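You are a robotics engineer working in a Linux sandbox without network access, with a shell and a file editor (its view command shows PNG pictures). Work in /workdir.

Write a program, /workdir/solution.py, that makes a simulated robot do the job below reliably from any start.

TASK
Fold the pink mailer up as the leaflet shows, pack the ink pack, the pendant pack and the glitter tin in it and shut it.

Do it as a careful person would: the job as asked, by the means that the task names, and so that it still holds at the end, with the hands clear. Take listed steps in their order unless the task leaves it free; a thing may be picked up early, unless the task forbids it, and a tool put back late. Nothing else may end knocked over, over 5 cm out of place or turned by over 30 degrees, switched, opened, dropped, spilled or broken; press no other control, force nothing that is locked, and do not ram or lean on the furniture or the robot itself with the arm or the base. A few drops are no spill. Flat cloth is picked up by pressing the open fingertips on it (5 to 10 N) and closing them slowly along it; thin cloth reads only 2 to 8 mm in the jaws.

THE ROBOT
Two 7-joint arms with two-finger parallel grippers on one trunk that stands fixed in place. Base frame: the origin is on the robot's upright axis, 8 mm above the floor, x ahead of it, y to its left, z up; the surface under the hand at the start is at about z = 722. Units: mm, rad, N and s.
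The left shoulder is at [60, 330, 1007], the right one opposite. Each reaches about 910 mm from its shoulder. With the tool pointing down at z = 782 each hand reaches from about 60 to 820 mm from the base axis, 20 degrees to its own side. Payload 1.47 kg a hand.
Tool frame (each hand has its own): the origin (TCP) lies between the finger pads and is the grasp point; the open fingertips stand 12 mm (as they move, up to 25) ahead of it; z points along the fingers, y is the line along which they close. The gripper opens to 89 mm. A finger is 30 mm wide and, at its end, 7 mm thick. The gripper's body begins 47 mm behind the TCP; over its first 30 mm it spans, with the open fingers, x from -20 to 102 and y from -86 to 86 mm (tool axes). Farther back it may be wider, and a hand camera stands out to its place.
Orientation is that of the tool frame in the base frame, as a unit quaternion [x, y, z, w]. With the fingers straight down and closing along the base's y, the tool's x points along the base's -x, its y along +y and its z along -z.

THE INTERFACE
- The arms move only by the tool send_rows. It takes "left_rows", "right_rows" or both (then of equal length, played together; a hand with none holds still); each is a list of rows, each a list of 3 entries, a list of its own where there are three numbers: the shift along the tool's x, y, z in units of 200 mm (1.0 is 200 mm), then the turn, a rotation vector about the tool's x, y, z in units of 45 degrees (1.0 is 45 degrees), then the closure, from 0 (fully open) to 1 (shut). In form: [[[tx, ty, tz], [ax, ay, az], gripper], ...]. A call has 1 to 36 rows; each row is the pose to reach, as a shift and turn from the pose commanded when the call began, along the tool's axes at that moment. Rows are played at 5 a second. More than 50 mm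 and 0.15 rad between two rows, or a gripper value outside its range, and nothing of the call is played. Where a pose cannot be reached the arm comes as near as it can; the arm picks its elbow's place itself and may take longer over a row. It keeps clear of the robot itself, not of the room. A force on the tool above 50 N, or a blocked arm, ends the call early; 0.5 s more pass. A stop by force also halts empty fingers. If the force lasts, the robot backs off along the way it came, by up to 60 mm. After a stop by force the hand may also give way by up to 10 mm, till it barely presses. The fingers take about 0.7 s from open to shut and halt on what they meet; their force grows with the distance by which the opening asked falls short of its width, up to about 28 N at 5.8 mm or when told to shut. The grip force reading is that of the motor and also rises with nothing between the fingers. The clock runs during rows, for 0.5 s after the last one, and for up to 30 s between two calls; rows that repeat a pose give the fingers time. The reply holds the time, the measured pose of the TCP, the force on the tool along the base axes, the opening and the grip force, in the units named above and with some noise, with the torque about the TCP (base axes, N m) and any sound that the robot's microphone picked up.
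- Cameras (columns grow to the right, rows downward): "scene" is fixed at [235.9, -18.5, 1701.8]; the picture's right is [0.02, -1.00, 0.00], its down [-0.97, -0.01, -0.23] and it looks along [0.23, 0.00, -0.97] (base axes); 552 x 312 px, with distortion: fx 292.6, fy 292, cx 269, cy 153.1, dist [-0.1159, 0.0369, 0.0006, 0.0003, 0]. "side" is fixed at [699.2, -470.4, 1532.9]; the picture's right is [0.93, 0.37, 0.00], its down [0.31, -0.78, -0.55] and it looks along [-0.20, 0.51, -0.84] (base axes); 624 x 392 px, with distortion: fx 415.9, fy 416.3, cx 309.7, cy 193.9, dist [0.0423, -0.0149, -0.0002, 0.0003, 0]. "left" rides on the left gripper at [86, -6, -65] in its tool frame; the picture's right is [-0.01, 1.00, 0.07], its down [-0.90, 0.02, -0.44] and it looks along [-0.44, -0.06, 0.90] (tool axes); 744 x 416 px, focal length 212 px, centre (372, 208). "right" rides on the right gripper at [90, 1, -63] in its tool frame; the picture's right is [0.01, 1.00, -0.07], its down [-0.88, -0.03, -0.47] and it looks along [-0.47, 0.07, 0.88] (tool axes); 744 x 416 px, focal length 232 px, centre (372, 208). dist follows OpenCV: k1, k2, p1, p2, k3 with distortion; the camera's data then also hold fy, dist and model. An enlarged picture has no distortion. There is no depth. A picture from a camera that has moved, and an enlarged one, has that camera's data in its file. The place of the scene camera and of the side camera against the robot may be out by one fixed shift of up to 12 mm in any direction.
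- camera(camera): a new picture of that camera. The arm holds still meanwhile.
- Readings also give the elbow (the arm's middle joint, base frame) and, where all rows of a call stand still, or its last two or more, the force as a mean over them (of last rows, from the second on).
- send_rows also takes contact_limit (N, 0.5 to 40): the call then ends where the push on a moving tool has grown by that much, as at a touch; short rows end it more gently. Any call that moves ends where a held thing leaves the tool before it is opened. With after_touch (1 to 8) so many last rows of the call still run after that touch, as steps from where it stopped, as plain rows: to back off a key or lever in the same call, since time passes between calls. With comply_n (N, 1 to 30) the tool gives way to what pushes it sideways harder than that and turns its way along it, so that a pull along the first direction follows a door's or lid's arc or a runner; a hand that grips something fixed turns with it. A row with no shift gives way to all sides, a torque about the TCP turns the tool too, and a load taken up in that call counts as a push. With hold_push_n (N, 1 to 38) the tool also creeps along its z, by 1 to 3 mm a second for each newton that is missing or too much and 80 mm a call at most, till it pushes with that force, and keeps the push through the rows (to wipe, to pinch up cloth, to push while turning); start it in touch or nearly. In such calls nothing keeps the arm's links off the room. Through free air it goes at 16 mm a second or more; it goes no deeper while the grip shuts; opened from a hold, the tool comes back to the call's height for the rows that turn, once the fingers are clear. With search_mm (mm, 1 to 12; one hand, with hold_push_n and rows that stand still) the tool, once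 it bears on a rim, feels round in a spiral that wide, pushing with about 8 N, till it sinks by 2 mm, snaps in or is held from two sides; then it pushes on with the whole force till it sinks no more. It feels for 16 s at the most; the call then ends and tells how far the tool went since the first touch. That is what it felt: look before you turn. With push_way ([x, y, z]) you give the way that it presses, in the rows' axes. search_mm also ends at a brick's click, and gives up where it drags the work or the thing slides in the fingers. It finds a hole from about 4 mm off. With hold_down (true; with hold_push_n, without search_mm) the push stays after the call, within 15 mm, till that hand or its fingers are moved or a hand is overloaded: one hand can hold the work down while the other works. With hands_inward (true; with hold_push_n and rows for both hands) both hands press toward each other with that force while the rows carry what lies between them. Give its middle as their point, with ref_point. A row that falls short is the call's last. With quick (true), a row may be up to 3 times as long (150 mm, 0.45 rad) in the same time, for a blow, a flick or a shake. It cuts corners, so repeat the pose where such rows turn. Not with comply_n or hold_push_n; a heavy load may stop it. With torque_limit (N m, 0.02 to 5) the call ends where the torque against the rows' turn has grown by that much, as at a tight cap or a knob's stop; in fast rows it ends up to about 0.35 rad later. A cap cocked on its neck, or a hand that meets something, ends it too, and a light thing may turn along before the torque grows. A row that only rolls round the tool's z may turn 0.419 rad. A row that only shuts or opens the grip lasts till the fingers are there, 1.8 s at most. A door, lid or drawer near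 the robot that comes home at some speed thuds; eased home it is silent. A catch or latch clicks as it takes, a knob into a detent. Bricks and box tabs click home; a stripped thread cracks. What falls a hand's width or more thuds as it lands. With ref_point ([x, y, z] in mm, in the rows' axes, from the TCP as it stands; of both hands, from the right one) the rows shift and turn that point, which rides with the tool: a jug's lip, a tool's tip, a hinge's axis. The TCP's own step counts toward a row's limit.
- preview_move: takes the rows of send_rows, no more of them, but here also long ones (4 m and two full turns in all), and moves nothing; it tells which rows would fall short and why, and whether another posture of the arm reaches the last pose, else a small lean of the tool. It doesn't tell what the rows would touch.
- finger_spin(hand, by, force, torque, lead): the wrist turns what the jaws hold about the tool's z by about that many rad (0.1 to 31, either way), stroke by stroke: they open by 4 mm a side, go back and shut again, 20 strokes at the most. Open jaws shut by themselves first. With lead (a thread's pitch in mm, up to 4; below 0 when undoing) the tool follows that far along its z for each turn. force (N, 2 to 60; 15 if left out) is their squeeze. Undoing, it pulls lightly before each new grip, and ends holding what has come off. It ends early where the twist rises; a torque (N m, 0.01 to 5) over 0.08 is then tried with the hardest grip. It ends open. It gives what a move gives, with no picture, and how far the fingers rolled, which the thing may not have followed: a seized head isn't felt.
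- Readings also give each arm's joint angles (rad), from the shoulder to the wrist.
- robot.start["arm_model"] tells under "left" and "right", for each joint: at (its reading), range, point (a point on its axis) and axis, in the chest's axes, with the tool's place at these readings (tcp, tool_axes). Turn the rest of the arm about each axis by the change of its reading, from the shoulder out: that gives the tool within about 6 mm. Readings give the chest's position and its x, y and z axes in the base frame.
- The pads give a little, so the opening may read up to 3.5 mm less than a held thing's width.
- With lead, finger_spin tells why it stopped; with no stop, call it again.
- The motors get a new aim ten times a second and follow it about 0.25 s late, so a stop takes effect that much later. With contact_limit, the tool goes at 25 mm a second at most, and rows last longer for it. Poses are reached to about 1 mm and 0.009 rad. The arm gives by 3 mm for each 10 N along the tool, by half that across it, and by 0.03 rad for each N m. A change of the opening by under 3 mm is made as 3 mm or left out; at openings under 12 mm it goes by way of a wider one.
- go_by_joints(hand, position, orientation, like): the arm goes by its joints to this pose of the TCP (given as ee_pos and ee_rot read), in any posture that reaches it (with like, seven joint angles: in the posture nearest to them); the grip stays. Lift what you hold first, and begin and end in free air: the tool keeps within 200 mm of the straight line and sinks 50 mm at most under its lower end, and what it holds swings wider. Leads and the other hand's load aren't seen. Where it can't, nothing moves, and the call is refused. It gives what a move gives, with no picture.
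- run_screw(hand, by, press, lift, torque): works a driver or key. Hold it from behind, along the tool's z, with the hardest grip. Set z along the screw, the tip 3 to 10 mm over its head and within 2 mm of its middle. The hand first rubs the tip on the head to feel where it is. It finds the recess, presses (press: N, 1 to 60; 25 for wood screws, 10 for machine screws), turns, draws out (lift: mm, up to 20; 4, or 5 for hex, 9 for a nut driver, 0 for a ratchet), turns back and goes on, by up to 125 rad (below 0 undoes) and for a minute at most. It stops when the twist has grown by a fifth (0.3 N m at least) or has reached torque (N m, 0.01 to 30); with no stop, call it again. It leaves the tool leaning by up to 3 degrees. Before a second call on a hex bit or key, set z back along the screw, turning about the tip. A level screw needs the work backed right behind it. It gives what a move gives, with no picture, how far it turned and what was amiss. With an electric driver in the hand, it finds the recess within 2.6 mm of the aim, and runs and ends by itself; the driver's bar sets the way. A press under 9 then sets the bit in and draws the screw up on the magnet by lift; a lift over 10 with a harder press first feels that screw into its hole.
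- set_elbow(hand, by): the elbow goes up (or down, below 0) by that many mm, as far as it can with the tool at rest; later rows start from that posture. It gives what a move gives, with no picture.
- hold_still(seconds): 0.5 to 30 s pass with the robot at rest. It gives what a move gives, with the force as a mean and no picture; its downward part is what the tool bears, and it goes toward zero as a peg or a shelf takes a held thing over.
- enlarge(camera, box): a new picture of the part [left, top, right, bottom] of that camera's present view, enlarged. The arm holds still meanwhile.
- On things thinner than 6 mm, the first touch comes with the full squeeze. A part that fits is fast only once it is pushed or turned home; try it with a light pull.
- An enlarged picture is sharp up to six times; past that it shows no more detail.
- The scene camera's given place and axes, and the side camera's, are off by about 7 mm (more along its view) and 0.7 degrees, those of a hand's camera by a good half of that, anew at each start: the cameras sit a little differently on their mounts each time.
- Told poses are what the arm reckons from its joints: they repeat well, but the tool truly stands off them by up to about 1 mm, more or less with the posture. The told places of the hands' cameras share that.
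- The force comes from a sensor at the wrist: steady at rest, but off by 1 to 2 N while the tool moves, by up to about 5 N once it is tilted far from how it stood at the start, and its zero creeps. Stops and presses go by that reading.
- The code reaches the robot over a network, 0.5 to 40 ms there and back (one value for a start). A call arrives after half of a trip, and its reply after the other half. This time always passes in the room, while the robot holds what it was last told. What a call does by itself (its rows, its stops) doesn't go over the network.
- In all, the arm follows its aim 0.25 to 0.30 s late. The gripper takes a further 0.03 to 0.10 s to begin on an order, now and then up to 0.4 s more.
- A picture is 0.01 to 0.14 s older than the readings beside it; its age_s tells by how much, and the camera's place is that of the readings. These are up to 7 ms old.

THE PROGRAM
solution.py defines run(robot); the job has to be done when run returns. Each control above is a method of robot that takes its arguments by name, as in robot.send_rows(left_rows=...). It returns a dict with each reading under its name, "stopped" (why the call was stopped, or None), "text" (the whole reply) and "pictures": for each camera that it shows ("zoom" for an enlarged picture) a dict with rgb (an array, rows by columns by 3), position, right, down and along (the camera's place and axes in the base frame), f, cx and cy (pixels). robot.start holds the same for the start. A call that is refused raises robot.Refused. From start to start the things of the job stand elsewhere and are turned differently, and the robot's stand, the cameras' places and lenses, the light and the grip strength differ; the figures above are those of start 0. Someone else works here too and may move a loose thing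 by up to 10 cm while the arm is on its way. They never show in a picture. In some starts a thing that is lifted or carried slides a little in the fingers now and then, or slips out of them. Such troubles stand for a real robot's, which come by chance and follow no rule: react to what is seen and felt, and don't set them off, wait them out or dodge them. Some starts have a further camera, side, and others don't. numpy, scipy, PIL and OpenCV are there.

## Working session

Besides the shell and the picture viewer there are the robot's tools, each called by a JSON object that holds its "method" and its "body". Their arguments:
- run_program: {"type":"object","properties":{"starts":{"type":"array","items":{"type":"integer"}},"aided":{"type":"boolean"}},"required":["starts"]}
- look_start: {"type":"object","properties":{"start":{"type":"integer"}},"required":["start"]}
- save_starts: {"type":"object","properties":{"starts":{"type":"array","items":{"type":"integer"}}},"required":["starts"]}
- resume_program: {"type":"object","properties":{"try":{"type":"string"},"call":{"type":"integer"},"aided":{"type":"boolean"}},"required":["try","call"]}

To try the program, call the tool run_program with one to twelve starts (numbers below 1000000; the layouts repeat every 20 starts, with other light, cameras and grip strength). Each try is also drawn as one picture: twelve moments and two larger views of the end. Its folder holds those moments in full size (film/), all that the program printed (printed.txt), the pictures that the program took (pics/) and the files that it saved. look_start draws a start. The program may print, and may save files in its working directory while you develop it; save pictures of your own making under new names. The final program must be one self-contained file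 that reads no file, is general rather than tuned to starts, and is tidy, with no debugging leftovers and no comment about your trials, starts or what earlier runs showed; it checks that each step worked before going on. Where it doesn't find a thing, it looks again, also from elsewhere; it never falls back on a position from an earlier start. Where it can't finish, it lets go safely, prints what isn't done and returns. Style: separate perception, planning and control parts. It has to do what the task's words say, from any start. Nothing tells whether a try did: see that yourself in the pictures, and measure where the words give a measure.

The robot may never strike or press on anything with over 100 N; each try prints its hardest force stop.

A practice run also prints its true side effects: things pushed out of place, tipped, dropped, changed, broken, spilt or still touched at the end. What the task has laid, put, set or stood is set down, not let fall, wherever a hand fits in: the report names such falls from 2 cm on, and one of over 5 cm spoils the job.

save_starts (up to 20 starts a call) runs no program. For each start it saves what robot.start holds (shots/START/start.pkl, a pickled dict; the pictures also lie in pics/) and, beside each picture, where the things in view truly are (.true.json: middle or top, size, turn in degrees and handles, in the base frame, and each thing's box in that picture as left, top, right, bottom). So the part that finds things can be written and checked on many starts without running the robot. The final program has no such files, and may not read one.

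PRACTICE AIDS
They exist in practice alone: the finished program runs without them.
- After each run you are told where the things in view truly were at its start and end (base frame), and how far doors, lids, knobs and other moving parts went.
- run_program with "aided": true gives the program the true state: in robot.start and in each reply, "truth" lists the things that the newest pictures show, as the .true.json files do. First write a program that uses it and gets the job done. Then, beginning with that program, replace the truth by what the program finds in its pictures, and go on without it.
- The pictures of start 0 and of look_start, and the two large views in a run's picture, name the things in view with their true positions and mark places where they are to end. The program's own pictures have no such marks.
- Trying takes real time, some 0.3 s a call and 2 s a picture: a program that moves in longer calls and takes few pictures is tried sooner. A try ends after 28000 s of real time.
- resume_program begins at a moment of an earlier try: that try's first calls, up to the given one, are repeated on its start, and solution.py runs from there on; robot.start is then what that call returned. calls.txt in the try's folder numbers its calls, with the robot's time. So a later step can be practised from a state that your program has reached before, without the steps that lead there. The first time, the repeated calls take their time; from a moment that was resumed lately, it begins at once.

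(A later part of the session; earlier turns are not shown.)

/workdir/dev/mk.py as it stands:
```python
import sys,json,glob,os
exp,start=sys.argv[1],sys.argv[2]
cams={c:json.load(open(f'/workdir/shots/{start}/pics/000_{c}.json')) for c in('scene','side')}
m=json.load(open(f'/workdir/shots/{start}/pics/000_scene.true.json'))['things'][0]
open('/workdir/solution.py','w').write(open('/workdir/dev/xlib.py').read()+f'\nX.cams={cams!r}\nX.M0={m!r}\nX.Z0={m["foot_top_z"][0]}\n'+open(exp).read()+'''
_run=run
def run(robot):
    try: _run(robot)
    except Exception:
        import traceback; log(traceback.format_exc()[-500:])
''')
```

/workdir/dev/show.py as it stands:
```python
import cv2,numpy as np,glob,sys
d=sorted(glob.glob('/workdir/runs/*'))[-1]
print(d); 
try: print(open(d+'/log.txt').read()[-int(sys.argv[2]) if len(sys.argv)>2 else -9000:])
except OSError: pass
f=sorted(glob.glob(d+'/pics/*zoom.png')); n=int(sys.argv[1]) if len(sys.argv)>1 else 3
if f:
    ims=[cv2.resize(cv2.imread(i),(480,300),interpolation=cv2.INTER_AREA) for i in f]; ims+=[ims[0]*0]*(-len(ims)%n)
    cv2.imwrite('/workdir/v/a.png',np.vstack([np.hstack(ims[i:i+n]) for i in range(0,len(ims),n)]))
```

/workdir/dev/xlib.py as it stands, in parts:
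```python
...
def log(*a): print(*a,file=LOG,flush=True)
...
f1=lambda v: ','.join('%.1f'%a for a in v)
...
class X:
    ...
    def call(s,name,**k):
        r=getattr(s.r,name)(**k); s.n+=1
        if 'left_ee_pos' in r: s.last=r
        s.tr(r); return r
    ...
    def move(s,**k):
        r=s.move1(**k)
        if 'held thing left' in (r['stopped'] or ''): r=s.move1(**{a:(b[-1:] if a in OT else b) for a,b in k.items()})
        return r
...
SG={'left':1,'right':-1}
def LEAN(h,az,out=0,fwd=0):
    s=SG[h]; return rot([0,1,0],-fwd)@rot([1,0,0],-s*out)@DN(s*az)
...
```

```bash
cd /workdir && python3 dev/show.py 4
```

```text
/workdir/runs/032_start1
#1 LOOK  [406.0, -2.0, 730.0] -92.0 0 FW=91 L=3 LFE=90 LIW=89 LOW=90 LWT=90 RBE=90 RIW=88 RLW=120 ROW=90 RWT=91
#3 in r 55.0,-72.6,156.9 e 0.2,0.4,1.4 F 1.1,-0.5,-1.7 gap 45.2 oF -1.5,1.7,7.3  
#4 pinch r 69.6,-72.3,156.2 F 0.3,0.1,-1.5 gap 8.1 oF -1.6,1.4,7.3  
#5 LOOK  [406.0, -3.0, 729.0] -93.0 0 FW=90 LBE=90 LFE=90 LIW=89 LOW=90 LWT=90 RBE=90 RLW=172 RWT=91 TF=67
#7 th40 r 4.0,-71.7,123.2 e 0.2,1.3,1.1 F 1.3,1.6,2.5 gap 8.1  
2.2,-0.2,-2.1,2.8,1.9,1.1,-0.7
#8 LOOK  [410.0, -4.0, 729.0] -94.0 0 BW=91 FW=90 L=49 LLW=101 LWT=90 RBE=90 RIW=89 RLW=172 ROW=90 RWT=91 TF=67
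#10 vee l -11.1,-14.0,112.8 e -0.7,-2.6,1.6 F -0.6,-0.2,6.2 gap 76.7  
#11 LOOK  [410.0, -4.0, 729.0] -94.0 0 BW=91 FW=90 L=50 LLW=101 LWT=90 RBE=90 RIW=89 RLW=172 ROW=90 RWT=91 TF=110
#12 both l -18.3,-13.7,94.1 e -1.0,-2.3,1.2 F -1.5,-0.9,5.8 gap 78.0 oF 3.7,3.0,-1.7  
#12 both r -5.0,-71.8,107.3 F 3.7,3.0,-1.7 gap 8.1 oF -1.5,-0.9,5.8  
#13 LOOK  [411.0, -4.0, 729.0] -94.0 0 BW=91 FW=90 L=62 LLW=101 LWT=90 RBE=90 RIW=89 RLW=172 ROW=90 RWT=91 TF=106
#14 LOOK  [411.0, -4.0, 729.0] -94.0 0 BW=91 FW=90 L=62 LLW=101 LWT=90 RBE=90 RIW=89 RLW=172 ROW=90 RWT=91 TF=106
#15 both l -20.5,-14.0,83.0 e -1.0,-2.6,1.3 F -2.4,-1.0,7.1 gap 78.0 oF 3.3,2.6,-2.1  
#15 both r -8.7,-71.9,98.0 F 3.3,2.6,-2.1 gap 8.1 oF -2.4,-1.0,7.1  
#16 LOOK  [412.0, -4.0, 729.0] -94.0 0 BW=91 FW=90 L=68 LLW=101 LWT=90 RBE=90 RIW=89 RLW=172 ROW=90 RWT=91 TF=105
#17 LOOK  [412.0, -4.0, 729.0] -94.0 0 BW=91 FW=90 L=68 LLW=101 LWT=90 RBE=90 RIW=89 RLW=172 ROW=90 RWT=91 TF=105
2.3,-0.5,-2.3,2.8,1.9,1.1,-1.3
#18 open r -10.0,-72.2,95.1 F 2.0,1.1,-3.4 gap 14.0 oF -2.2,-0.6,5.7  
#19 out r -33.9,-149.8,103.1 F 2.1,1.9,-2.3 gap 13.5 oF -1.0,-0.7,4.4  
#20 LOOK  [413.0, -4.0, 729.0] -94.0 0 BW=91 FW=90 L=70 LLW=101 LWT=90 RBE=90 RIW=89 RLW=103 ROW=90 RWT=91 TF=103
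#21 LOOK  [413.0, -4.0, 729.0] -94.0 0 BW=91 FW=90 L=70 LLW=101 LWT=90 RBE=90 RIW=89 RLW=103 ROW=90 RWT=91 TF=103
#22 3 l -44.4,-13.3,64.3 F 0.3,0.3,3.5  
#23 LOOK  [404.0, -4.0, 729.0] -94.0 0 BW=91 FW=89 L=86 LLW=101 LWT=90 RBE=90 RIW=89 RLW=103 ROW=90 RWT=91 TF=94
#24 LOOK  [404.0, -4.0, 729.0] -94.0 0 BW=91 FW=89 L=86 LLW=101 LWT=90 RBE=90 RIW=89 RLW=103 ROW=90 RWT=91 TF=94
#25 0 l -41.3,-13.9,56.2 e 2.0,-1.7,3.2 F 2.5,-0.4,10.0 oF 2.0,1.9,-2.1  
#26 LOOK  [404.0, -4.0, 729.0] -94.0 0 BW=91 FW=89 L=91 LLW=101 LWT=90 RBE=90 RIW=89 RLW=103 ROW=90 RWT=91 TF=89
#28 LOOK  [404.0, -4.0, 729.0] -94.0 0 BW=91 FW=89 L=91 LLW=101 LWT=90 RBE=90 RIW=89 RLW=103 ROW=90 RWT=91 TF=89
#30 LOOK  [404.0, -4.0, 729.0] -94.0 0 BW=91 FW=89 L=91 LLW=101 LWT=90 RBE=90 RIW=89 RLW=103 ROW=90 RWT=91 TF=89
```

View /workdir/v/a.png

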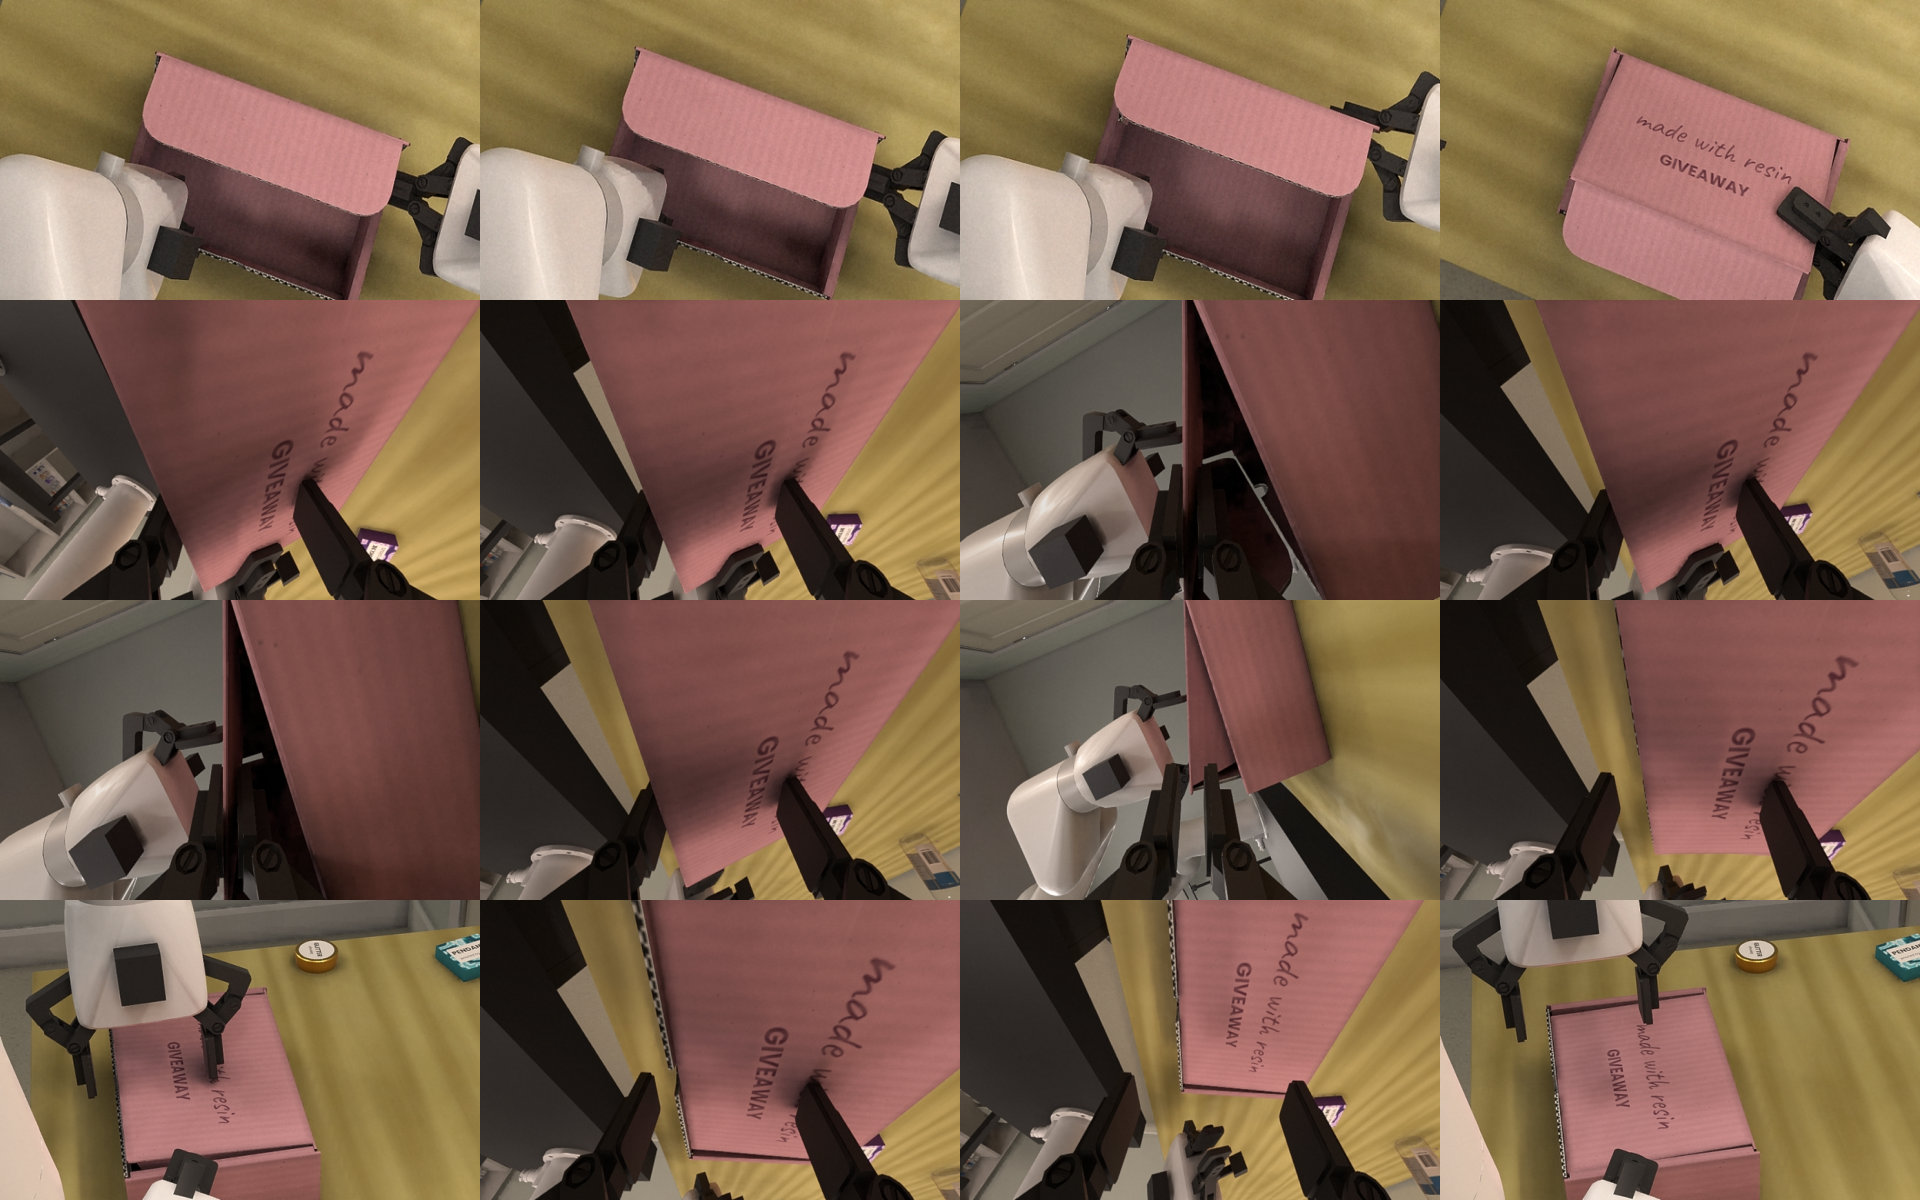

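```bash
cd /workdir
cat > dev/e23.py <<'E'
def run(robot):
    t=[t for t in robot.start['truth'] if t['name']=='pink mailer'][0]; X.M0=t; X.Z0=t['foot_top_z'][0]
    x=X(robot); D=[]
    log({c:{k:v for k,v in p.items() if k in('dist','model','f','fy')}|{'s':p['rgb'].shape} for c,p in robot.start['pictures'].items()})
    def snap(*cams):
        for c in cams:
            H,W=robot.start['pictures'][c]['rgb'].shape[:2]
            r=x.call('enlarge',camera=c,box=[0,0,W,H]); D.append((c,r))
    snap('left','right','scene')
    def both(ws):
        r=x.move(**{h:[([u,SG[h]*v,w],LEAN(h,az,out,fwd),0) for u,v,w,az,out,fwd in ws] for h in SG},step=45,astep=.145); log(list(r['pictures']),f1(r['left_joint angles']),f1(r['right_joint angles']))
    both([(20,200,260,-120,0,0),(20,200,250,-60,0,0),(20,200,230,0,0,20)]); snap('left','right')
    both([(0,300,230,90,10,0)]); snap('left','right','scene')
    c=D[-1][1]['pictures']['zoom']; log({k:v for k,v in c.items() if k!='rgb'},c['rgb'].shape)
    pickle.dump((robot.start,D),open('data.pkl','wb'))
E
python3 dev/mk.py dev/e23.py 1
```

```text
(no output)
```

{"method": "run_program", "body": {"starts": [0,3,5,14,15,18], "aided": true}}

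```text
start 0: the program ran to its end; ended at 9 s after 10 calls; force stops 0; side effects: none; picture: runs/033_start0/film.png
truly, at the start (base frame, mm): pink mailer middle [375.0, 10.0, 723.0], turned -101.0 degrees; ink pack middle [628.0, -260.0, 730.0], turned 4.0 degrees; pink mailer inside top [379.0, 9.0, 725.0], turned -101.0 degrees; pendant pack middle [686.0, 146.0, 730.0], turned -130.0 degrees; glitter tin middle [639.0, 240.0, 730.0], turned 141.0 degrees; pink mailer right back ear middle [451.0, -150.0, 723.0], turned to 0.0 degrees (shut 90.0, open 0.0); pink mailer left outer wall middle [402.0, 155.0, 723.0], turned to 0.0 degrees (shut 90.0, open 0.0); pink mailer left wall top middle [408.0, 191.0, 723.0], turned to 0.0 degrees (shut 90.0, open 0.0); pink mailer right wall top middle [341.0, -172.0, 723.0], turned to 0.0 degrees (shut 90.0, open 0.0); pink mailer left inner wall middle [415.0, 227.0, 723.0], turned to 0.0 degrees (shut 90.0, open 0.0); pink mailer right inner wall middle [334.0, -208.0, 723.0], turned to 0.0 degrees (shut 90.0, open 0.0); pink mailer right outer wall middle [348.0, -135.0, 723.0], turned to 0.0 degrees (shut 90.0, open 0.0); pink mailer left back ear middle [503.0, 130.0, 723.0], turned to 0.0 degrees (shut 90.0, open 0.0); pink mailer left front ear middle [298.0, 169.0, 723.0], turned to -0.0 degrees (shut 90.0, open 0.0); pink mailer right lid wing middle [559.0, -155.0, 723.0], turned to 0.0 degrees (shut 90.0, open 0.0); pink mailer back wall middle [478.0, -10.0, 723.0], turned to -0.0 degrees (shut 90.0, open 0.0)
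truly, at the end (base frame, mm): pink mailer middle [375.0, 10.0, 723.0], turned -101.0 degrees; ink pack middle [628.0, -260.0, 730.0], turned 4.0 degrees; pink mailer inside top [379.0, 9.0, 725.0], turned -101.0 degrees; pendant pack middle [686.0, 146.0, 730.0], turned -130.0 degrees; glitter tin middle [639.0, 240.0, 730.0], turned 141.0 degrees; pink mailer right inner wall middle [334.0, -208.0, 723.0], turned to 0.0 degrees (shut 90.0, open 0.0); pink mailer left inner wall middle [415.0, 227.0, 723.0], turned to 0.0 degrees (shut 90.0, open 0.0); pink mailer right wall top middle [341.0, -172.0, 723.0], turned to 0.0 degrees (shut 90.0, open 0.0); pink mailer left wall top middle [408.0, 191.0, 723.0], turned to 0.0 degrees (shut 90.0, open 0.0); pink mailer right outer wall middle [348.0, -135.0, 723.0], turned to 0.0 degrees (shut 90.0, open 0.0); pink mailer left outer wall middle [402.0, 155.0, 723.0], turned to 0.0 degrees (shut 90.0, open 0.0); pink mailer right front ear middle [246.0, -111.0, 723.0], turned to -0.0 degrees (shut 90.0, open 0.0); pink mailer left back ear middle [503.0, 130.0, 723.0], turned to 0.0 degrees (shut 90.0, open 0.0); pink mailer right back ear middle [451.0, -150.0, 723.0], turned to 0.0 degrees (shut 90.0, open 0.0); pink mailer left front ear middle [298.0, 169.0, 723.0], turned to -0.0 degrees (shut 90.0, open 0.0); pink mailer left lid wing middle [606.0, 96.0, 723.0], turned to 0.0 degrees (shut 90.0, open 0.0)
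truly, parts that move: pink mailer right back ear turns from 90 (shut) to 0 (open) degrees: 0 at the start, 0 to 0 on the way, 0 at the end; pink mailer left outer wall turns from 90 (shut) to 0 (open) degrees: 0 at the start, 0 to 0 on the way, 0 at the end; pink mailer left wall top turns from 90 (shut) to 0 (open) degrees: 0 at the start, 0 to 0 on the way, 0 at the end; pink mailer right wall top turns from 90 (shut) to 0 (open) degrees: 0 at the start, 0 to 0 on the way, 0 at the end; pink mailer left inner wall turns from 90 (shut) to 0 (open) degrees: 0 at the start, 0 to 0 on the way, 0 at the end; pink mailer right inner wall turns from 90 (shut) to 0 (open) degrees: 0 at the start, 0 to 0 on the way, 0 at the end; pink mailer right outer wall turns from 90 (shut) to 0 (open) degrees: 0 at the start, 0 to 0 on the way, 0 at the end; pink mailer left back ear turns from 90 (shut) to 0 (open) degrees: 0 at the start, 0 to 0 on the way, 0 at the end

start 3: the program ran to its end; ended at 9 s after 10 calls; force stops 0; side effects: none; picture: runs/033_start3/film.png
truly, at the start (base frame, mm): pink mailer middle [425.0, 29.0, 731.0], turned -85.0 degrees; ink pack middle [694.0, -254.0, 738.0], turned 84.0 degrees; pink mailer inside top [429.0, 29.0, 733.0], turned -85.0 degrees; pendant pack middle [714.0, 266.0, 738.0], turned 150.0 degrees; glitter tin middle [537.0, 246.0, 738.0], turned -78.0 degrees; pink mailer right wall top middle [442.0, -155.0, 731.0], turned to 0.0 degrees (shut 90.0, open 0.0); pink mailer right inner wall middle [445.0, -192.0, 731.0], turned to 0.0 degrees (shut 90.0, open 0.0); pink mailer right outer wall middle [438.0, -118.0, 731.0], turned to 0.0 degrees (shut 90.0, open 0.0); pink mailer left wall top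 middle [407.0, 213.0, 731.0], turned to 0.0 degrees (shut 90.0, open 0.0); pink mailer left outer wall middle [411.0, 176.0, 731.0], turned to 0.0 degrees (shut 90.0, open 0.0); pink mailer left inner wall middle [404.0, 250.0, 731.0], turned to 0.0 degrees (shut 90.0, open 0.0); pink mailer right front ear middle [334.0, -123.0, 731.0], turned to -0.0 degrees (shut 90.0, open 0.0); pink mailer left back ear middle [515.0, 181.0, 731.0], turned to 0.0 degrees (shut 90.0, open 0.0); pink mailer right back ear middle [542.0, -103.0, 731.0], turned to 0.0 degrees (shut 90.0, open 0.0); pink mailer left front ear middle [307.0, 161.0, 731.0], turned to -0.0 degrees (shut 90.0, open 0.0); pink mailer back wall middle [530.0, 39.0, 731.0], turned to -0.0 degrees (shut 90.0, open 0.0)
truly, at the end (base frame, mm): pink mailer middle [425.0, 29.0, 731.0], turned -85.0 degrees; ink pack middle [694.0, -254.0, 738.0], turned 84.0 degrees; pink mailer inside top [429.0, 29.0, 733.0], turned -85.0 degrees; pendant pack middle [714.0, 266.0, 738.0], turned 150.0 degrees; glitter tin middle [537.0, 246.0, 738.0], turned -78.0 degrees; pink mailer left inner wall middle [404.0, 250.0, 731.0], turned to 0.0 degrees (shut 90.0, open 0.0); pink mailer right inner wall middle [445.0, -192.0, 731.0], turned to 0.0 degrees (shut 90.0, open 0.0); pink mailer left wall top middle [407.0, 213.0, 731.0], turned to 0.0 degrees (shut 90.0, open 0.0); pink mailer right wall top middle [442.0, -155.0, 731.0], turned to 0.0 degrees (shut 90.0, open 0.0); pink mailer left outer wall middle [411.0, 176.0, 731.0], turned to 0.0 degrees (shut 90.0, open 0.0); pink mailer right outer wall middle [438.0, -118.0, 731.0], turned to 0.0 degrees (shut 90.0, open 0.0); pink mailer left back ear middle [515.0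, 181.0, 731.0], turned to 0.0 degrees (shut 90.0, open 0.0); pink mailer right front ear middle [334.0, -123.0, 731.0], turned to -0.0 degrees (shut 90.0, open 0.0); pink mailer right back ear middle [542.0, -103.0, 731.0], turned to 0.0 degrees (shut 90.0, open 0.0); pink mailer left front ear middle [307.0, 161.0, 731.0], turned to -0.0 degrees (shut 90.0, open 0.0); hardener bottle middle [709.0, -460.0, 805.0], turned -6.0 degrees
truly, parts that move: pink mailer right wall top turns from 90 (shut) to 0 (open) degrees: 0 at the start, 0 to 0 on the way, 0 at the end; pink mailer right inner wall turns from 90 (shut) to 0 (open) degrees: 0 at the start, 0 to 0 on the way, 0 at the end; pink mailer right outer wall turns from 90 (shut) to 0 (open) degrees: 0 at the start, 0 to 0 on the way, 0 at the end; pink mailer left wall top turns from 90 (shut) to 0 (open) degrees: 0 at the start, 0 to 0 on the way, 0 at the end; pink mailer left outer wall turns from 90 (shut) to 0 (open) degrees: 0 at the start, 0 to 0 on the way, 0 at the end; pink mailer left inner wall turns from 90 (shut) to 0 (open) degrees: 0 at the start, 0 to 0 on the way, 0 at the end; pink mailer right front ear turns from 90 (shut) to 0 (open) degrees: -0 at the start, -0 to -0 on the way, -0 at the end; pink mailer left back ear turns from 90 (shut) to 0 (open) degrees: 0 at the start, 0 to 0 on the way, 0 at the end

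start 5: the program ran to its end; ended at 9 s after 10 calls; force stops 0; side effects: none; picture: runs/033_start5/film.png
truly, at the start (base frame, mm): pink mailer middle [405.0, -71.0, 737.0], turned -91.0 degrees; ink pack middle [552.0, -334.0, 744.0], turned -53.0 degrees; pink mailer inside top [409.0, -71.0, 738.0], turned -91.0 degrees; pendant pack middle [633.0, 235.0, 744.0], turned 128.0 degrees; glitter tin middle [505.0, 194.0, 744.0], turned -177.0 degrees; pink mailer left inner wall middle [407.0, 151.0, 737.0], turned to 0.0 degrees (shut 90.0, open 0.0); pink mailer left wall top middle [406.0, 114.0, 737.0], turned to 0.0 degrees (shut 90.0, open 0.0); pink mailer left outer wall middle [406.0, 77.0, 737.0], turned to 0.0 degrees (shut 90.0, open 0.0); pink mailer left back ear middle [510.0, 71.0, 737.0], turned to 0.0 degrees (shut 90.0, open 0.0); pink mailer left front ear middle [302.0, 73.0, 737.0], turned to -0.0 degrees (shut 90.0, open 0.0); pink mailer right outer wall middle [403.0, -218.0, 737.0], turned to 0.0 degrees (shut 90.0, open 0.0); pink mailer right back ear middle [508.0, -214.0, 737.0], turned to 0.0 degrees (shut 90.0, open 0.0); pink mailer right wall top middle [403.0, -255.0, 737.0], turned to 0.0 degrees (shut 90.0, open 0.0); pink mailer back wall middle [510.0, -72.0, 737.0], turned to -0.0 degrees (shut 90.0, open 0.0); pink mailer right inner wall middle [403.0, -292.0, 737.0], turned to 0.0 degrees (shut 90.0, open 0.0); pink mailer left lid wing middle [617.0, 55.0, 737.0], turned to 0.0 degrees (shut 90.0, open 0.0)
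truly, at the end (base frame, mm): pink mailer middle [405.0, -71.0, 737.0], turned -91.0 degrees; ink pack middle [552.0, -334.0, 744.0], turned -53.0 degrees; pink mailer inside top [409.0, -71.0, 738.0], turned -91.0 degrees; pendant pack middle [633.0, 235.0, 744.0], turned 128.0 degrees; glitter tin middle [505.0, 194.0, 744.0], turned -177.0 degrees; pink mailer left inner wall middle [407.0, 151.0, 737.0], turned to 0.0 degrees (shut 90.0, open 0.0); pink mailer right inner wall middle [403.0, -292.0, 737.0], turned to 0.0 degrees (shut 90.0, open 0.0); pink mailer left wall top middle [406.0, 114.0, 737.0], turned to 0.0 degrees (shut 90.0, open 0.0); pink mailer right wall top middle [403.0, -255.0, 737.0], turned to 0.0 degrees (shut 90.0, open 0.0); pink mailer left outer wall middle [406.0, 77.0, 737.0], turned to 0.0 degrees (shut 90.0, open 0.0); pink mailer right outer wall middle [403.0, -218.0, 737.0], turned to 0.0 degrees (shut 90.0, open 0.0); pink mailer left back ear middle [510.0, 71.0, 737.0], turned to 0.0 degrees (shut 90.0, open 0.0); pink mailer right front ear middle [299.0, -212.0, 737.0], turned to -0.0 degrees (shut 90.0, open 0.0); pink mailer left front ear middle [302.0, 73.0, 737.0], turned to -0.0 degrees (shut 90.0, open 0.0); pink mailer right back ear middle [508.0, -214.0, 737.0], turned to 0.0 degrees (shut 90.0, open 0.0); pink mailer left lid wing middle [617.0, 55.0, 737.0], turned to 0.0 degrees (shut 90.0, open 0.0)
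truly, parts that move: pink mailer left inner wall turns from 90 (shut) to 0 (open) degrees: 0 at the start, 0 to 0 on the way, 0 at the end; pink mailer left wall top turns from 90 (shut) to 0 (open) degrees: 0 at the start, 0 to 0 on the way, 0 at the end; pink mailer left outer wall turns from 90 (shut) to 0 (open) degrees: 0 at the start, 0 to 0 on the way, 0 at the end; pink mailer left back ear turns from 90 (shut) to 0 (open) degrees: 0 at the start, 0 to 0 on the way, 0 at the end; pink mailer left front ear turns from 90 (shut) to 0 (open) degrees: -0 at the start, -0 to -0 on the way, -0 at the end; pink mailer right outer wall turns from 90 (shut) to 0 (open) degrees: 0 at the start, 0 to 0 on the way, 0 at the end; pink mailer right back ear turns from 90 (shut) to 0 (open) degrees: 0 at the start, 0 to 0 on the way, 0 at the end; pink mailer right wall top turns from 90 (shut) to 0 (open) degrees: 0 at the start, 0 to 0 on the way, 0 at the end

start 14: the program ran to its end; ended at 9 s after 10 calls; force stops 0; side effects: none; picture: runs/033_start14/film.png
truly, at the start (base frame, mm): pink mailer middle [390.0, 30.0, 728.0], turned -95.0 degrees; ink pack middle [608.0, -218.0, 735.0], turned -51.0 degrees; pink mailer inside top [394.0, 30.0, 729.0], turned -95.0 degrees; pendant pack middle [758.0, 180.0, 734.0], turned 107.0 degrees; glitter tin middle [527.0, 275.0, 735.0], turned -102.0 degrees; pink mailer left inner wall middle [410.0, 251.0, 728.0], turned to 0.0 degrees (shut 90.0, open 0.0); pink mailer left wall top middle [407.0, 214.0, 728.0], turned to 0.0 degrees (shut 90.0, open 0.0); pink mailer left back ear middle [507.0, 162.0, 728.0], turned to 0.0 degrees (shut 90.0, open 0.0); pink mailer left outer wall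 middle [403.0, 177.0, 728.0], turned to 0.0 degrees (shut 90.0, open 0.0); pink mailer left front ear middle [299.0, 181.0, 728.0], turned to -0.0 degrees (shut 90.0, open 0.0); pink mailer left lid wing middle [612.0, 138.0, 728.0], turned to 0.0 degrees (shut 90.0, open 0.0); pink mailer right back ear middle [480.0, -121.0, 728.0], turned to 0.0 degrees (shut 90.0, open 0.0); pink mailer right outer wall middle [376.0, -117.0, 728.0], turned to 0.0 degrees (shut 90.0, open 0.0); pink mailer right wall top middle [372.0, -154.0, 728.0], turned to 0.0 degrees (shut 90.0, open 0.0); pink mailer back wall middle [495.0, 20.0, 728.0], turned to -0.0 degrees (shut 90.0, open 0.0); pink mailer right inner wall middle [369.0, -191.0, 728.0], turned to 0.0 degrees (shut 90.0, open 0.0)
truly, at the end (base frame, mm): pink mailer middle [390.0, 30.0, 728.0], turned -95.0 degrees; ink pack middle [608.0, -218.0, 735.0], turned -51.0 degrees; pink mailer inside top [394.0, 30.0, 729.0], turned -95.0 degrees; pendant pack middle [758.0, 180.0, 734.0], turned 107.0 degrees; glitter tin middle [527.0, 275.0, 735.0], turned -102.0 degrees; pink mailer left inner wall middle [410.0, 251.0, 728.0], turned to 0.0 degrees (shut 90.0, open 0.0); pink mailer right inner wall middle [369.0, -191.0, 728.0], turned to 0.0 degrees (shut 90.0, open 0.0); pink mailer left wall top middle [407.0, 214.0, 728.0], turned to 0.0 degrees (shut 90.0, open 0.0); pink mailer right wall top middle [372.0, -154.0, 728.0], turned to 0.0 degrees (shut 90.0, open 0.0); pink mailer left outer wall middle [403.0, 177.0, 728.0], turned to 0.0 degrees (shut 90.0, open 0.0); pink mailer right outer wall middle [376.0, -117.0, 728.0], turned to 0.0 degrees (shut 90.0, open 0.0); pink mailer right back ear middle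 [480.0, -121.0, 728.0], turned to 0.0 degrees (shut 90.0, open 0.0); pink mailer left front ear middle [299.0, 181.0, 728.0], turned to -0.0 degrees (shut 90.0, open 0.0); pink mailer left back ear middle [507.0, 162.0, 728.0], turned to 0.0 degrees (shut 90.0, open 0.0); pink mailer right front ear middle [273.0, -102.0, 728.0], turned to -0.0 degrees (shut 90.0, open 0.0); pink mailer right lid wing middle [588.0, -117.0, 728.0], turned to 0.0 degrees (shut 90.0, open 0.0)
truly, parts that move: pink mailer left inner wall turns from 90 (shut) to 0 (open) degrees: 0 at the start, 0 to 0 on the way, 0 at the end; pink mailer left wall top turns from 90 (shut) to 0 (open) degrees: 0 at the start, 0 to 0 on the way, 0 at the end; pink mailer left back ear turns from 90 (shut) to 0 (open) degrees: 0 at the start, 0 to 0 on the way, 0 at the end; pink mailer left outer wall turns from 90 (shut) to 0 (open) degrees: 0 at the start, 0 to 0 on the way, 0 at the end; pink mailer left front ear turns from 90 (shut) to 0 (open) degrees: -0 at the start, -0 to -0 on the way, -0 at the end; pink mailer left lid wing turns from 90 (shut) to 0 (open) degrees: 0 at the start, 0 to 0 on the way, 0 at the end; pink mailer right back ear turns from 90 (shut) to 0 (open) degrees: 0 at the start, 0 to 0 on the way, 0 at the end; pink mailer right outer wall turns from 90 (shut) to 0 (open) degrees: 0 at the start, 0 to 0 on the way, 0 at the end

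start 15: the program ran to its end; ended at 9 s after 10 calls; force stops 0; side effects: none; picture: runs/033_start15/film.png
truly, at the start (base frame, mm): pink mailer middle [459.0, -84.0, 725.0], turned -69.0 degrees; ink pack middle [740.0, -228.0, 732.0], turned 148.0 degrees; pink mailer inside top [463.0, -83.0, 726.0], turned -69.0 degrees; pendant pack middle [733.0, 229.0, 732.0], turned 35.0 degrees; glitter tin middle [501.0, 207.0, 731.0], turned 138.0 degrees; pink mailer front wall middle [361.0, -123.0, 725.0], turned to 0.0 degrees (shut 90.0, open 0.0); pink mailer right front ear middle [414.0, -255.0, 725.0], turned to -0.0 degrees (shut 90.0, open 0.0); pink mailer right outer wall middle [513.0, -222.0, 725.0], turned to 0.0 degrees (shut 90.0, open 0.0); pink mailer left inner wall middle [378.0, 122.0, 725.0], turned to 0.0 degrees (shut 90.0, open 0.0); pink mailer right wall top middle [526.0, -256.0, 725.0], turned to 0.0 degrees (shut 90.0, open 0.0); pink mailer left wall top middle [392.0, 88.0, 725.0], turned to 0.0 degrees (shut 90.0, open 0.0); pink mailer left back ear middle [504.0, 86.0, 725.0], turned to 0.0 degrees (shut 90.0, open 0.0); pink mailer right inner wall middle [540.0, -291.0, 725.0], turned to 0.0 degrees (shut 90.0, open 0.0); pink mailer left outer wall middle [405.0, 53.0, 725.0], turned to 0.0 degrees (shut 90.0, open 0.0); pink mailer right back ear middle [608.0, -179.0, 725.0], turned to 0.0 degrees (shut 90.0, open 0.0); pink mailer back wall middle [557.0, -46.0, 725.0], turned to -0.0 degrees (shut 90.0, open 0.0)
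truly, at the end (base frame, mm): pink mailer middle [459.0, -84.0, 725.0], turned -69.0 degrees; ink pack middle [740.0, -228.0, 732.0], turned 148.0 degrees; pink mailer inside top [463.0, -83.0, 726.0], turned -69.0 degrees; pendant pack middle [733.0, 229.0, 732.0], turned 35.0 degrees; glitter tin middle [501.0, 207.0, 731.0], turned 138.0 degrees; pink mailer left inner wall middle [378.0, 122.0, 725.0], turned to 0.0 degrees (shut 90.0, open 0.0); pink mailer right inner wall middle [540.0, -291.0, 725.0], turned to 0.0 degrees (shut 90.0, open 0.0); pink mailer left wall top middle [392.0, 88.0, 725.0], turned to 0.0 degrees (shut 90.0, open 0.0); pink mailer right wall top middle [526.0, -256.0, 725.0], turned to 0.0 degrees (shut 90.0, open 0.0); pink mailer right outer wall middle [513.0, -222.0, 725.0], turned to 0.0 degrees (shut 90.0, open 0.0); pink mailer left outer wall middle [405.0, 53.0, 725.0], turned to 0.0 degrees (shut 90.0, open 0.0); pink mailer left back ear middle [504.0, 86.0, 725.0], turned to 0.0 degrees (shut 90.0, open 0.0); pink mailer right front ear middle [414.0, -255.0, 725.0], turned to -0.0 degrees (shut 90.0, open 0.0); pink mailer right back ear middle [608.0, -179.0, 725.0], turned to 0.0 degrees (shut 90.0, open 0.0); pink mailer left front ear middle [310.0, 10.0, 725.0], turned to -0.0 degrees (shut 90.0, open 0.0); pink mailer left lid wing middle [609.0, 112.0, 725.0], turned to 0.0 degrees (shut 90.0, open 0.0)
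truly, parts that move: pink mailer front wall turns from 90 (shut) to 0 (open) degrees: 0 at the start, 0 to 0 on the way, 0 at the end; pink mailer right front ear turns from 90 (shut) to 0 (open) degrees: -0 at the start, -0 to -0 on the way, -0 at the end; pink mailer right outer wall turns from 90 (shut) to 0 (open) degrees: 0 at the start, 0 to 0 on the way, 0 at the end; pink mailer left inner wall turns from 90 (shut) to 0 (open) degrees: 0 at the start, 0 to 0 on the way, 0 at the end; pink mailer right wall top turns from 90 (shut) to 0 (open) degrees: 0 at the start, 0 to 0 on the way, 0 at the end; pink mailer left wall top turns from 90 (shut) to 0 (open) degrees: 0 at the start, 0 to 0 on the way, 0 at the end; pink mailer left back ear turns from 90 (shut) to 0 (open) degrees: 0 at the start, 0 to 0 on the way, 0 at the end; pink mailer right inner wall turns from 90 (shut) to 0 (open) degrees: 0 at the start, 0 to 0 on the way, 0 at the end

start 18: the program ran to its end; ended at 10 s after 10 calls; force stops 0; side effects: none; picture: runs/033_start18/film.png
truly, at the start (base frame, mm): pink mailer middle [420.0, 79.0, 729.0], turned -124.0 degrees; ink pack middle [449.0, -224.0, 736.0], turned 21.0 degrees; pink mailer inside top [424.0, 77.0, 730.0], turned -124.0 degrees; pendant pack middle [739.0, 175.0, 735.0], turned -66.0 degrees; glitter tin middle [655.0, 209.0, 736.0], turned 89.0 degrees; pink mailer left front ear middle [415.0, 255.0, 729.0], turned to -0.0 degrees (shut 90.0, open 0.0); pink mailer left wall top middle [525.0, 231.0, 729.0], turned to 0.0 degrees (shut 90.0, open 0.0); pink mailer left outer wall middle [504.0, 200.0, 729.0], turned to 0.0 degrees (shut 90.0, open 0.0); pink mailer left inner wall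 middle [546.0, 261.0, 729.0], turned to 0.0 degrees (shut 90.0, open 0.0); pink mailer left back ear middle [587.0, 137.0, 729.0], turned to 0.0 degrees (shut 90.0, open 0.0); pink mailer front wall middle [333.0, 138.0, 729.0], turned to 0.0 degrees (shut 90.0, open 0.0); pink mailer right back ear middle [426.0, -98.0, 729.0], turned to 0.0 degrees (shut 90.0, open 0.0); pink mailer right lid wing middle [522.0, -146.0, 729.0], turned to 0.0 degrees (shut 90.0, open 0.0); pink mailer back wall middle [507.0, 19.0, 729.0], turned to -0.0 degrees (shut 90.0, open 0.0); pink mailer right outer wall middle [337.0, -43.0, 729.0], turned to 0.0 degrees (shut 90.0, open 0.0); pink mailer right wall top middle [316.0, -74.0, 729.0], turned to 0.0 degrees (shut 90.0, open 0.0)
truly, at the end (base frame, mm): pink mailer middle [420.0, 79.0, 729.0], turned -124.0 degrees; ink pack middle [449.0, -224.0, 736.0], turned 21.0 degrees; pink mailer inside top [424.0, 77.0, 730.0], turned -124.0 degrees; pendant pack middle [739.0, 175.0, 735.0], turned -66.0 degrees; glitter tin middle [655.0, 209.0, 736.0], turned 89.0 degrees; pink mailer left inner wall middle [546.0, 261.0, 729.0], turned to 0.0 degrees (shut 90.0, open 0.0); pink mailer right inner wall middle [295.0, -104.0, 729.0], turned to 0.0 degrees (shut 90.0, open 0.0); pink mailer left wall top middle [525.0, 231.0, 729.0], turned to 0.0 degrees (shut 90.0, open 0.0); pink mailer right wall top middle [316.0, -74.0, 729.0], turned to 0.0 degrees (shut 90.0, open 0.0); pink mailer left outer wall middle [504.0, 200.0, 729.0], turned to 0.0 degrees (shut 90.0, open 0.0); pink mailer right outer wall middle [337.0, -43.0, 729.0], turned to 0.0 degrees (shut 90.0, open 0.0); pink mailer left front ear middle [415.0, 255.0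, 729.0], turned to -0.0 degrees (shut 90.0, open 0.0); pink mailer right back ear middle [426.0, -98.0, 729.0], turned to 0.0 degrees (shut 90.0, open 0.0); pink mailer left back ear middle [587.0, 137.0, 729.0], turned to 0.0 degrees (shut 90.0, open 0.0); pink mailer right front ear middle [254.0, 20.0, 729.0], turned to -0.0 degrees (shut 90.0, open 0.0); pink mailer right lid wing middle [522.0, -146.0, 729.0], turned to 0.0 degrees (shut 90.0, open 0.0)
truly, parts that move: pink mailer left front ear turns from 90 (shut) to 0 (open) degrees: -0 at the start, -0 to -0 on the way, -0 at the end; pink mailer left wall top turns from 90 (shut) to 0 (open) degrees: 0 at the start, 0 to 0 on the way, 0 at the end; pink mailer left outer wall turns from 90 (shut) to 0 (open) degrees: 0 at the start, 0 to 0 on the way, 0 at the end; pink mailer left inner wall turns from 90 (shut) to 0 (open) degrees: 0 at the start, 0 to 0 on the way, 0 at the end; pink mailer left back ear turns from 90 (shut) to 0 (open) degrees: 0 at the start, 0 to 0 on the way, 0 at the end; pink mailer front wall turns from 90 (shut) to 0 (open) degrees: 0 at the start, 0 to 0 on the way, 0 at the end; pink mailer right back ear turns from 90 (shut) to 0 (open) degrees: 0 at the start, 0 to 0 on the way, 0 at the end; pink mailer right lid wing turns from 90 (shut) to 0 (open) degrees: 0 at the start, 0 to 0 on the way, 0 at the end
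```

```bash
cd /workdir; ls -l --time-style=full-iso runs/03[3-8]*/data.pkl; cat runs/03[3-8]*/log.txt | cut -c1-700
```

```text
-rw-r--r-- 1 agent agent 9759618 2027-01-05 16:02:33.531935821 +0000 runs/033_start0/data.pkl
-rw-r--r-- 1 agent agent 9759618 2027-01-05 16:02:33.337612760 +0000 runs/033_start14/data.pkl
-rw-r--r-- 1 agent agent 9759450 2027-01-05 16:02:33.533612768 +0000 runs/033_start15/data.pkl
-rw-r--r-- 1 agent agent 9759439 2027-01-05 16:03:05.121614101 +0000 runs/033_start18/data.pkl
-rw-r--r-- 1 agent agent 9759348 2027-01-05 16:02:33.993612788 +0000 runs/033_start3/data.pkl
-rw-r--r-- 1 agent agent 9759624 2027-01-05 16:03:05.765614128 +0000 runs/033_start5/data.pkl
{'scene': {'f': 292.6, 'fy': 292.0, 'dist': array([-0.1,  0. ,  0. ,  0. ,  0. ]), 'model': 'radial', 's': (312, 552, 3)}, 'right': {'f': 232.4, 's': (416, 744, 3)}, 'left': {'f': 212.2, 's': (416, 744, 3)}, 'side': {'f': 415.9, 'fy': 416.3, 'dist': array([ 0., -0., -0.,  0.,  0.]), 'model': 'radial', 's': (392, 624, 3)}}
[] 0.4,-0.5,-0.0,2.6,-0.1,0.7,0.2 0.4,-0.8,0.2,2.7,-0.1,0.9,0.8
[] 0.0,-0.3,-0.0,2.3,0.2,1.2,1.3 -0.1,-0.8,0.1,2.7,0.2,1.2,1.7
{'position': array([ 235.9,  -18.5, 1701.8]), 'right': array([ 0., -1.,  0.]), 'down': array([-1. , -0. , -0.2]), 'along': array([ 0.2,  0. , -1. ]), 'f': 266.1, 'cx': 269.0, 'cy': 154.6, 'age_s': 0.106} (315, 552, 3)
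{'scene': {'f': 388.6, 'fy': 387.4, 'dist': array([-0.1,  0. ,  0. , -0. ,  0. ]), 'model': 'radial', 's': (312, 552, 3)}, 'right': {'f': 225.0, 's': (416, 744, 3)}, 'left': {'f': 190.8, 's': (416, 744, 3)}, 'side': {'f': 540.0, 'fy': 540.0, 'dist': array([-0.,  0.,  0., -0.,  0.]), 'model': 'radial', 's': (392, 624, 3)}}
[] 0.7,-0.6,-0.4,2.6,-0.4,0.8,0.5 0.0,-0.7,0.5,2.6,0.2,0.8,0.4
[] 0.4,-0.4,-0.5,2.4,-0.0,1.2,1.5 -0.4,-0.7,0.4,2.5,0.4,1.3,1.4
{'position': array([ 258.3, -136.2, 2056.8]), 'right': array([ 0.6, -0.8,  0. ]), 'down': array([-0.7, -0.6, -0.3]), 'along': array([ 0.2,  0.2, -1. ]), 'f': 362.4, 'cx': 280.6, 'cy': 162.1, 'age_s': 0.1} (315, 552, 3)
{'scene': {'f': 290.9, 'fy': 291.2, 'dist': array([-0.1,  0. , -0. , -0. ,  0. ]), 'model': 'radial', 's': (312, 552, 3)}, 'right': {'f': 215.4, 's': (416, 744, 3)}, 'left': {'f': 198.5, 's': (416, 744, 3)}, 'side': {'f': 518.2, 'fy': 518.8, 'dist': array([ 0.,  0., -0.,  0.,  0.]), 'model': 'radial', 's': (392, 624, 3)}}
[] 0.8,-0.3,-0.0,2.4,-0.4,0.9,1.3 0.9,-0.2,-0.8,2.3,-0.1,0.7,-0.2
[] 0.5,-0.6,-0.2,2.6,0.0,1.1,2.3 0.7,0.3,-0.9,1.7,0.4,1.3,0.8
{'position': array([ 255.4,  -44.9, 1685.2]), 'right': array([ 0.2, -1. ,  0. ]), 'down': array([-0.9, -0.1, -0.3]), 'along': array([ 0.3,  0. , -1. ]), 'f': 269.8, 'cx': 275.7, 'cy': 158.0, 'age_s': 0.098} (315, 552, 3)
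{'scene': {'f': 305.1, 'fy': 305.2, 'dist': array([-0.1,  0. ,  0. ,  0. ,  0. ]), 'model': 'radial', 's': (312, 552, 3)}, 'right': {'f': 216.2, 's': (416, 744, 3)}, 'left': {'f': 234.1, 's': (416, 744, 3)}, 'side': {'f': 529.4, 'fy': 529.9, 'dist': array([ 0.,  0.,  0., -0.,  0.]), 'model': 'radial', 's': (392, 624, 3)}}
[] 2.0,0.4,-2.0,2.2,0.7,0.9,-0.9 0.1,-0.6,0.7,2.5,0.0,1.1,1.4
[] 0.9,0.7,-1.3,1.6,0.7,1.6,0.5 0.0,-1.1,0.5,2.8,0.5,1.4,2.3
{'position': array([ 312.2,  118.6, 1746.3]), 'right': array([-0.7, -0.7,  0. ]), 'down': array([-0.7,  0.7, -0.2]), 'along': array([ 0.2, -0.2, -1. ]), 'f': 274.8, 'cx': 273.0, 'cy': 166.2, 'age_s': 0.051} (315, 552, 3)
{'scene': {'f': 358.0, 'fy': 356.6, 'dist': array([-0.1,  0. , -0. , -0. ,  0. ]), 'model': 'radial', 's': (312, 552, 3)}, 'right': {'f': 229.6, 's': (416, 744, 3)}, 'left': {'f': 222.2, 's': (416, 744, 3)}, 'side': {'f': 400.9, 'fy': 399.2, 'dist': array([ 0.1, -0. , -0. , -0. ,  0. ]), 'model': 'radial', 's': (392, 624, 3)}}
[] 0.5,-0.6,-0.1,2.6,-0.3,0.8,0.6 0.7,-0.4,-0.2,2.5,-0.3,0.7,0.6
[] 0.1,-0.5,-0.2,2.4,0.1,1.2,1.6 0.4,-0.3,-0.3,2.3,0.1,1.1,1.5
{'position': array([ 365.7, -145.7, 1710.2]), 'right': array([ 0.7, -0.7,  0. ]), 'down': array([-0.7, -0.7, -0.3]), 'along': array([ 0.2,  0.2, -1. ]), 'f': 320.8, 'cx': 277.4, 'cy': 152.0, 'age_s': 0.105} (315, 552, 3)
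{'scene': {'f': 259.2, 'fy': 259.1, 'dist': array([-0.1,  0. ,  0. ,  0. ,  0. ]), 'model': 'radial', 's': (312, 552, 3)}, 'right': {'f': 204.0, 's': (416, 744, 3)}, 'left': {'f': 200.5, 's': (416, 744, 3)}, 'side': {'f': 507.1, 'fy': 507.6, 'dist': array([ 0., -0., -0., -0.,  0.]), 'model': 'radial', 's': (392, 624, 3)}}
[] 0.5,-0.4,0.1,2.5,-0.2,0.8,0.7 0.3,-0.7,-0.1,2.7,-0.2,0.8,0.4
[] 0.1,-0.4,0.0,2.4,0.2,1.1,1.6 -0.1,-0.4,-0.2,2.4,0.1,1.2,1.3
{'position': array([ 400. , -144.5, 1741.4]), 'right': array([ 0.9, -0.5,  0. ]), 'down': array([-0.5, -0.9, -0.2]), 'along': array([ 0.1,  0.1, -1. ]), 'f': 225.9, 'cx': 278.9, 'cy': 162.5, 'age_s': 0.095} (315, 552, 3)
```

```bash
cd /workdir
python3 - <<'E'
import pickle,cv2,numpy as np
rows=[]
for s in(0,3,5,14,15,18):
    st,D=pickle.load(open(f'runs/033_start{s}/data.pkl','rb')); r=[]
    for i in(3,6,7):
        im=D[i][1]['pictures']['zoom']['rgb']; r.append(cv2.resize(im[...,::-1],(420,235),interpolation=cv2.INTER_AREA))
        f=np.log(cv2.GaussianBlur(im.astype('f'),(0,0),1)+8); a=f[...,0]-f[...,1]; b=f[...,2]-f[...,1]
        h=np.histogram2d(-b.ravel(),a.ravel(),235,[[-.4,1.2],[-.4,1.2]])[0]; h=cv2.applyColorMap(np.uint8(np.clip(np.log1p(h)*35,0,255)),cv2.COLORMAP_JET)
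        for t in(0,.4,.8): k=int((t+.4)/1.6*235); h[k,::3]=255; h[::3,k]=255
        r.append(h)
    rows.append(np.hstack(r))
cv2.imwrite('v/b.png',np.vstack(rows))
E
```

```text
(no output)
```

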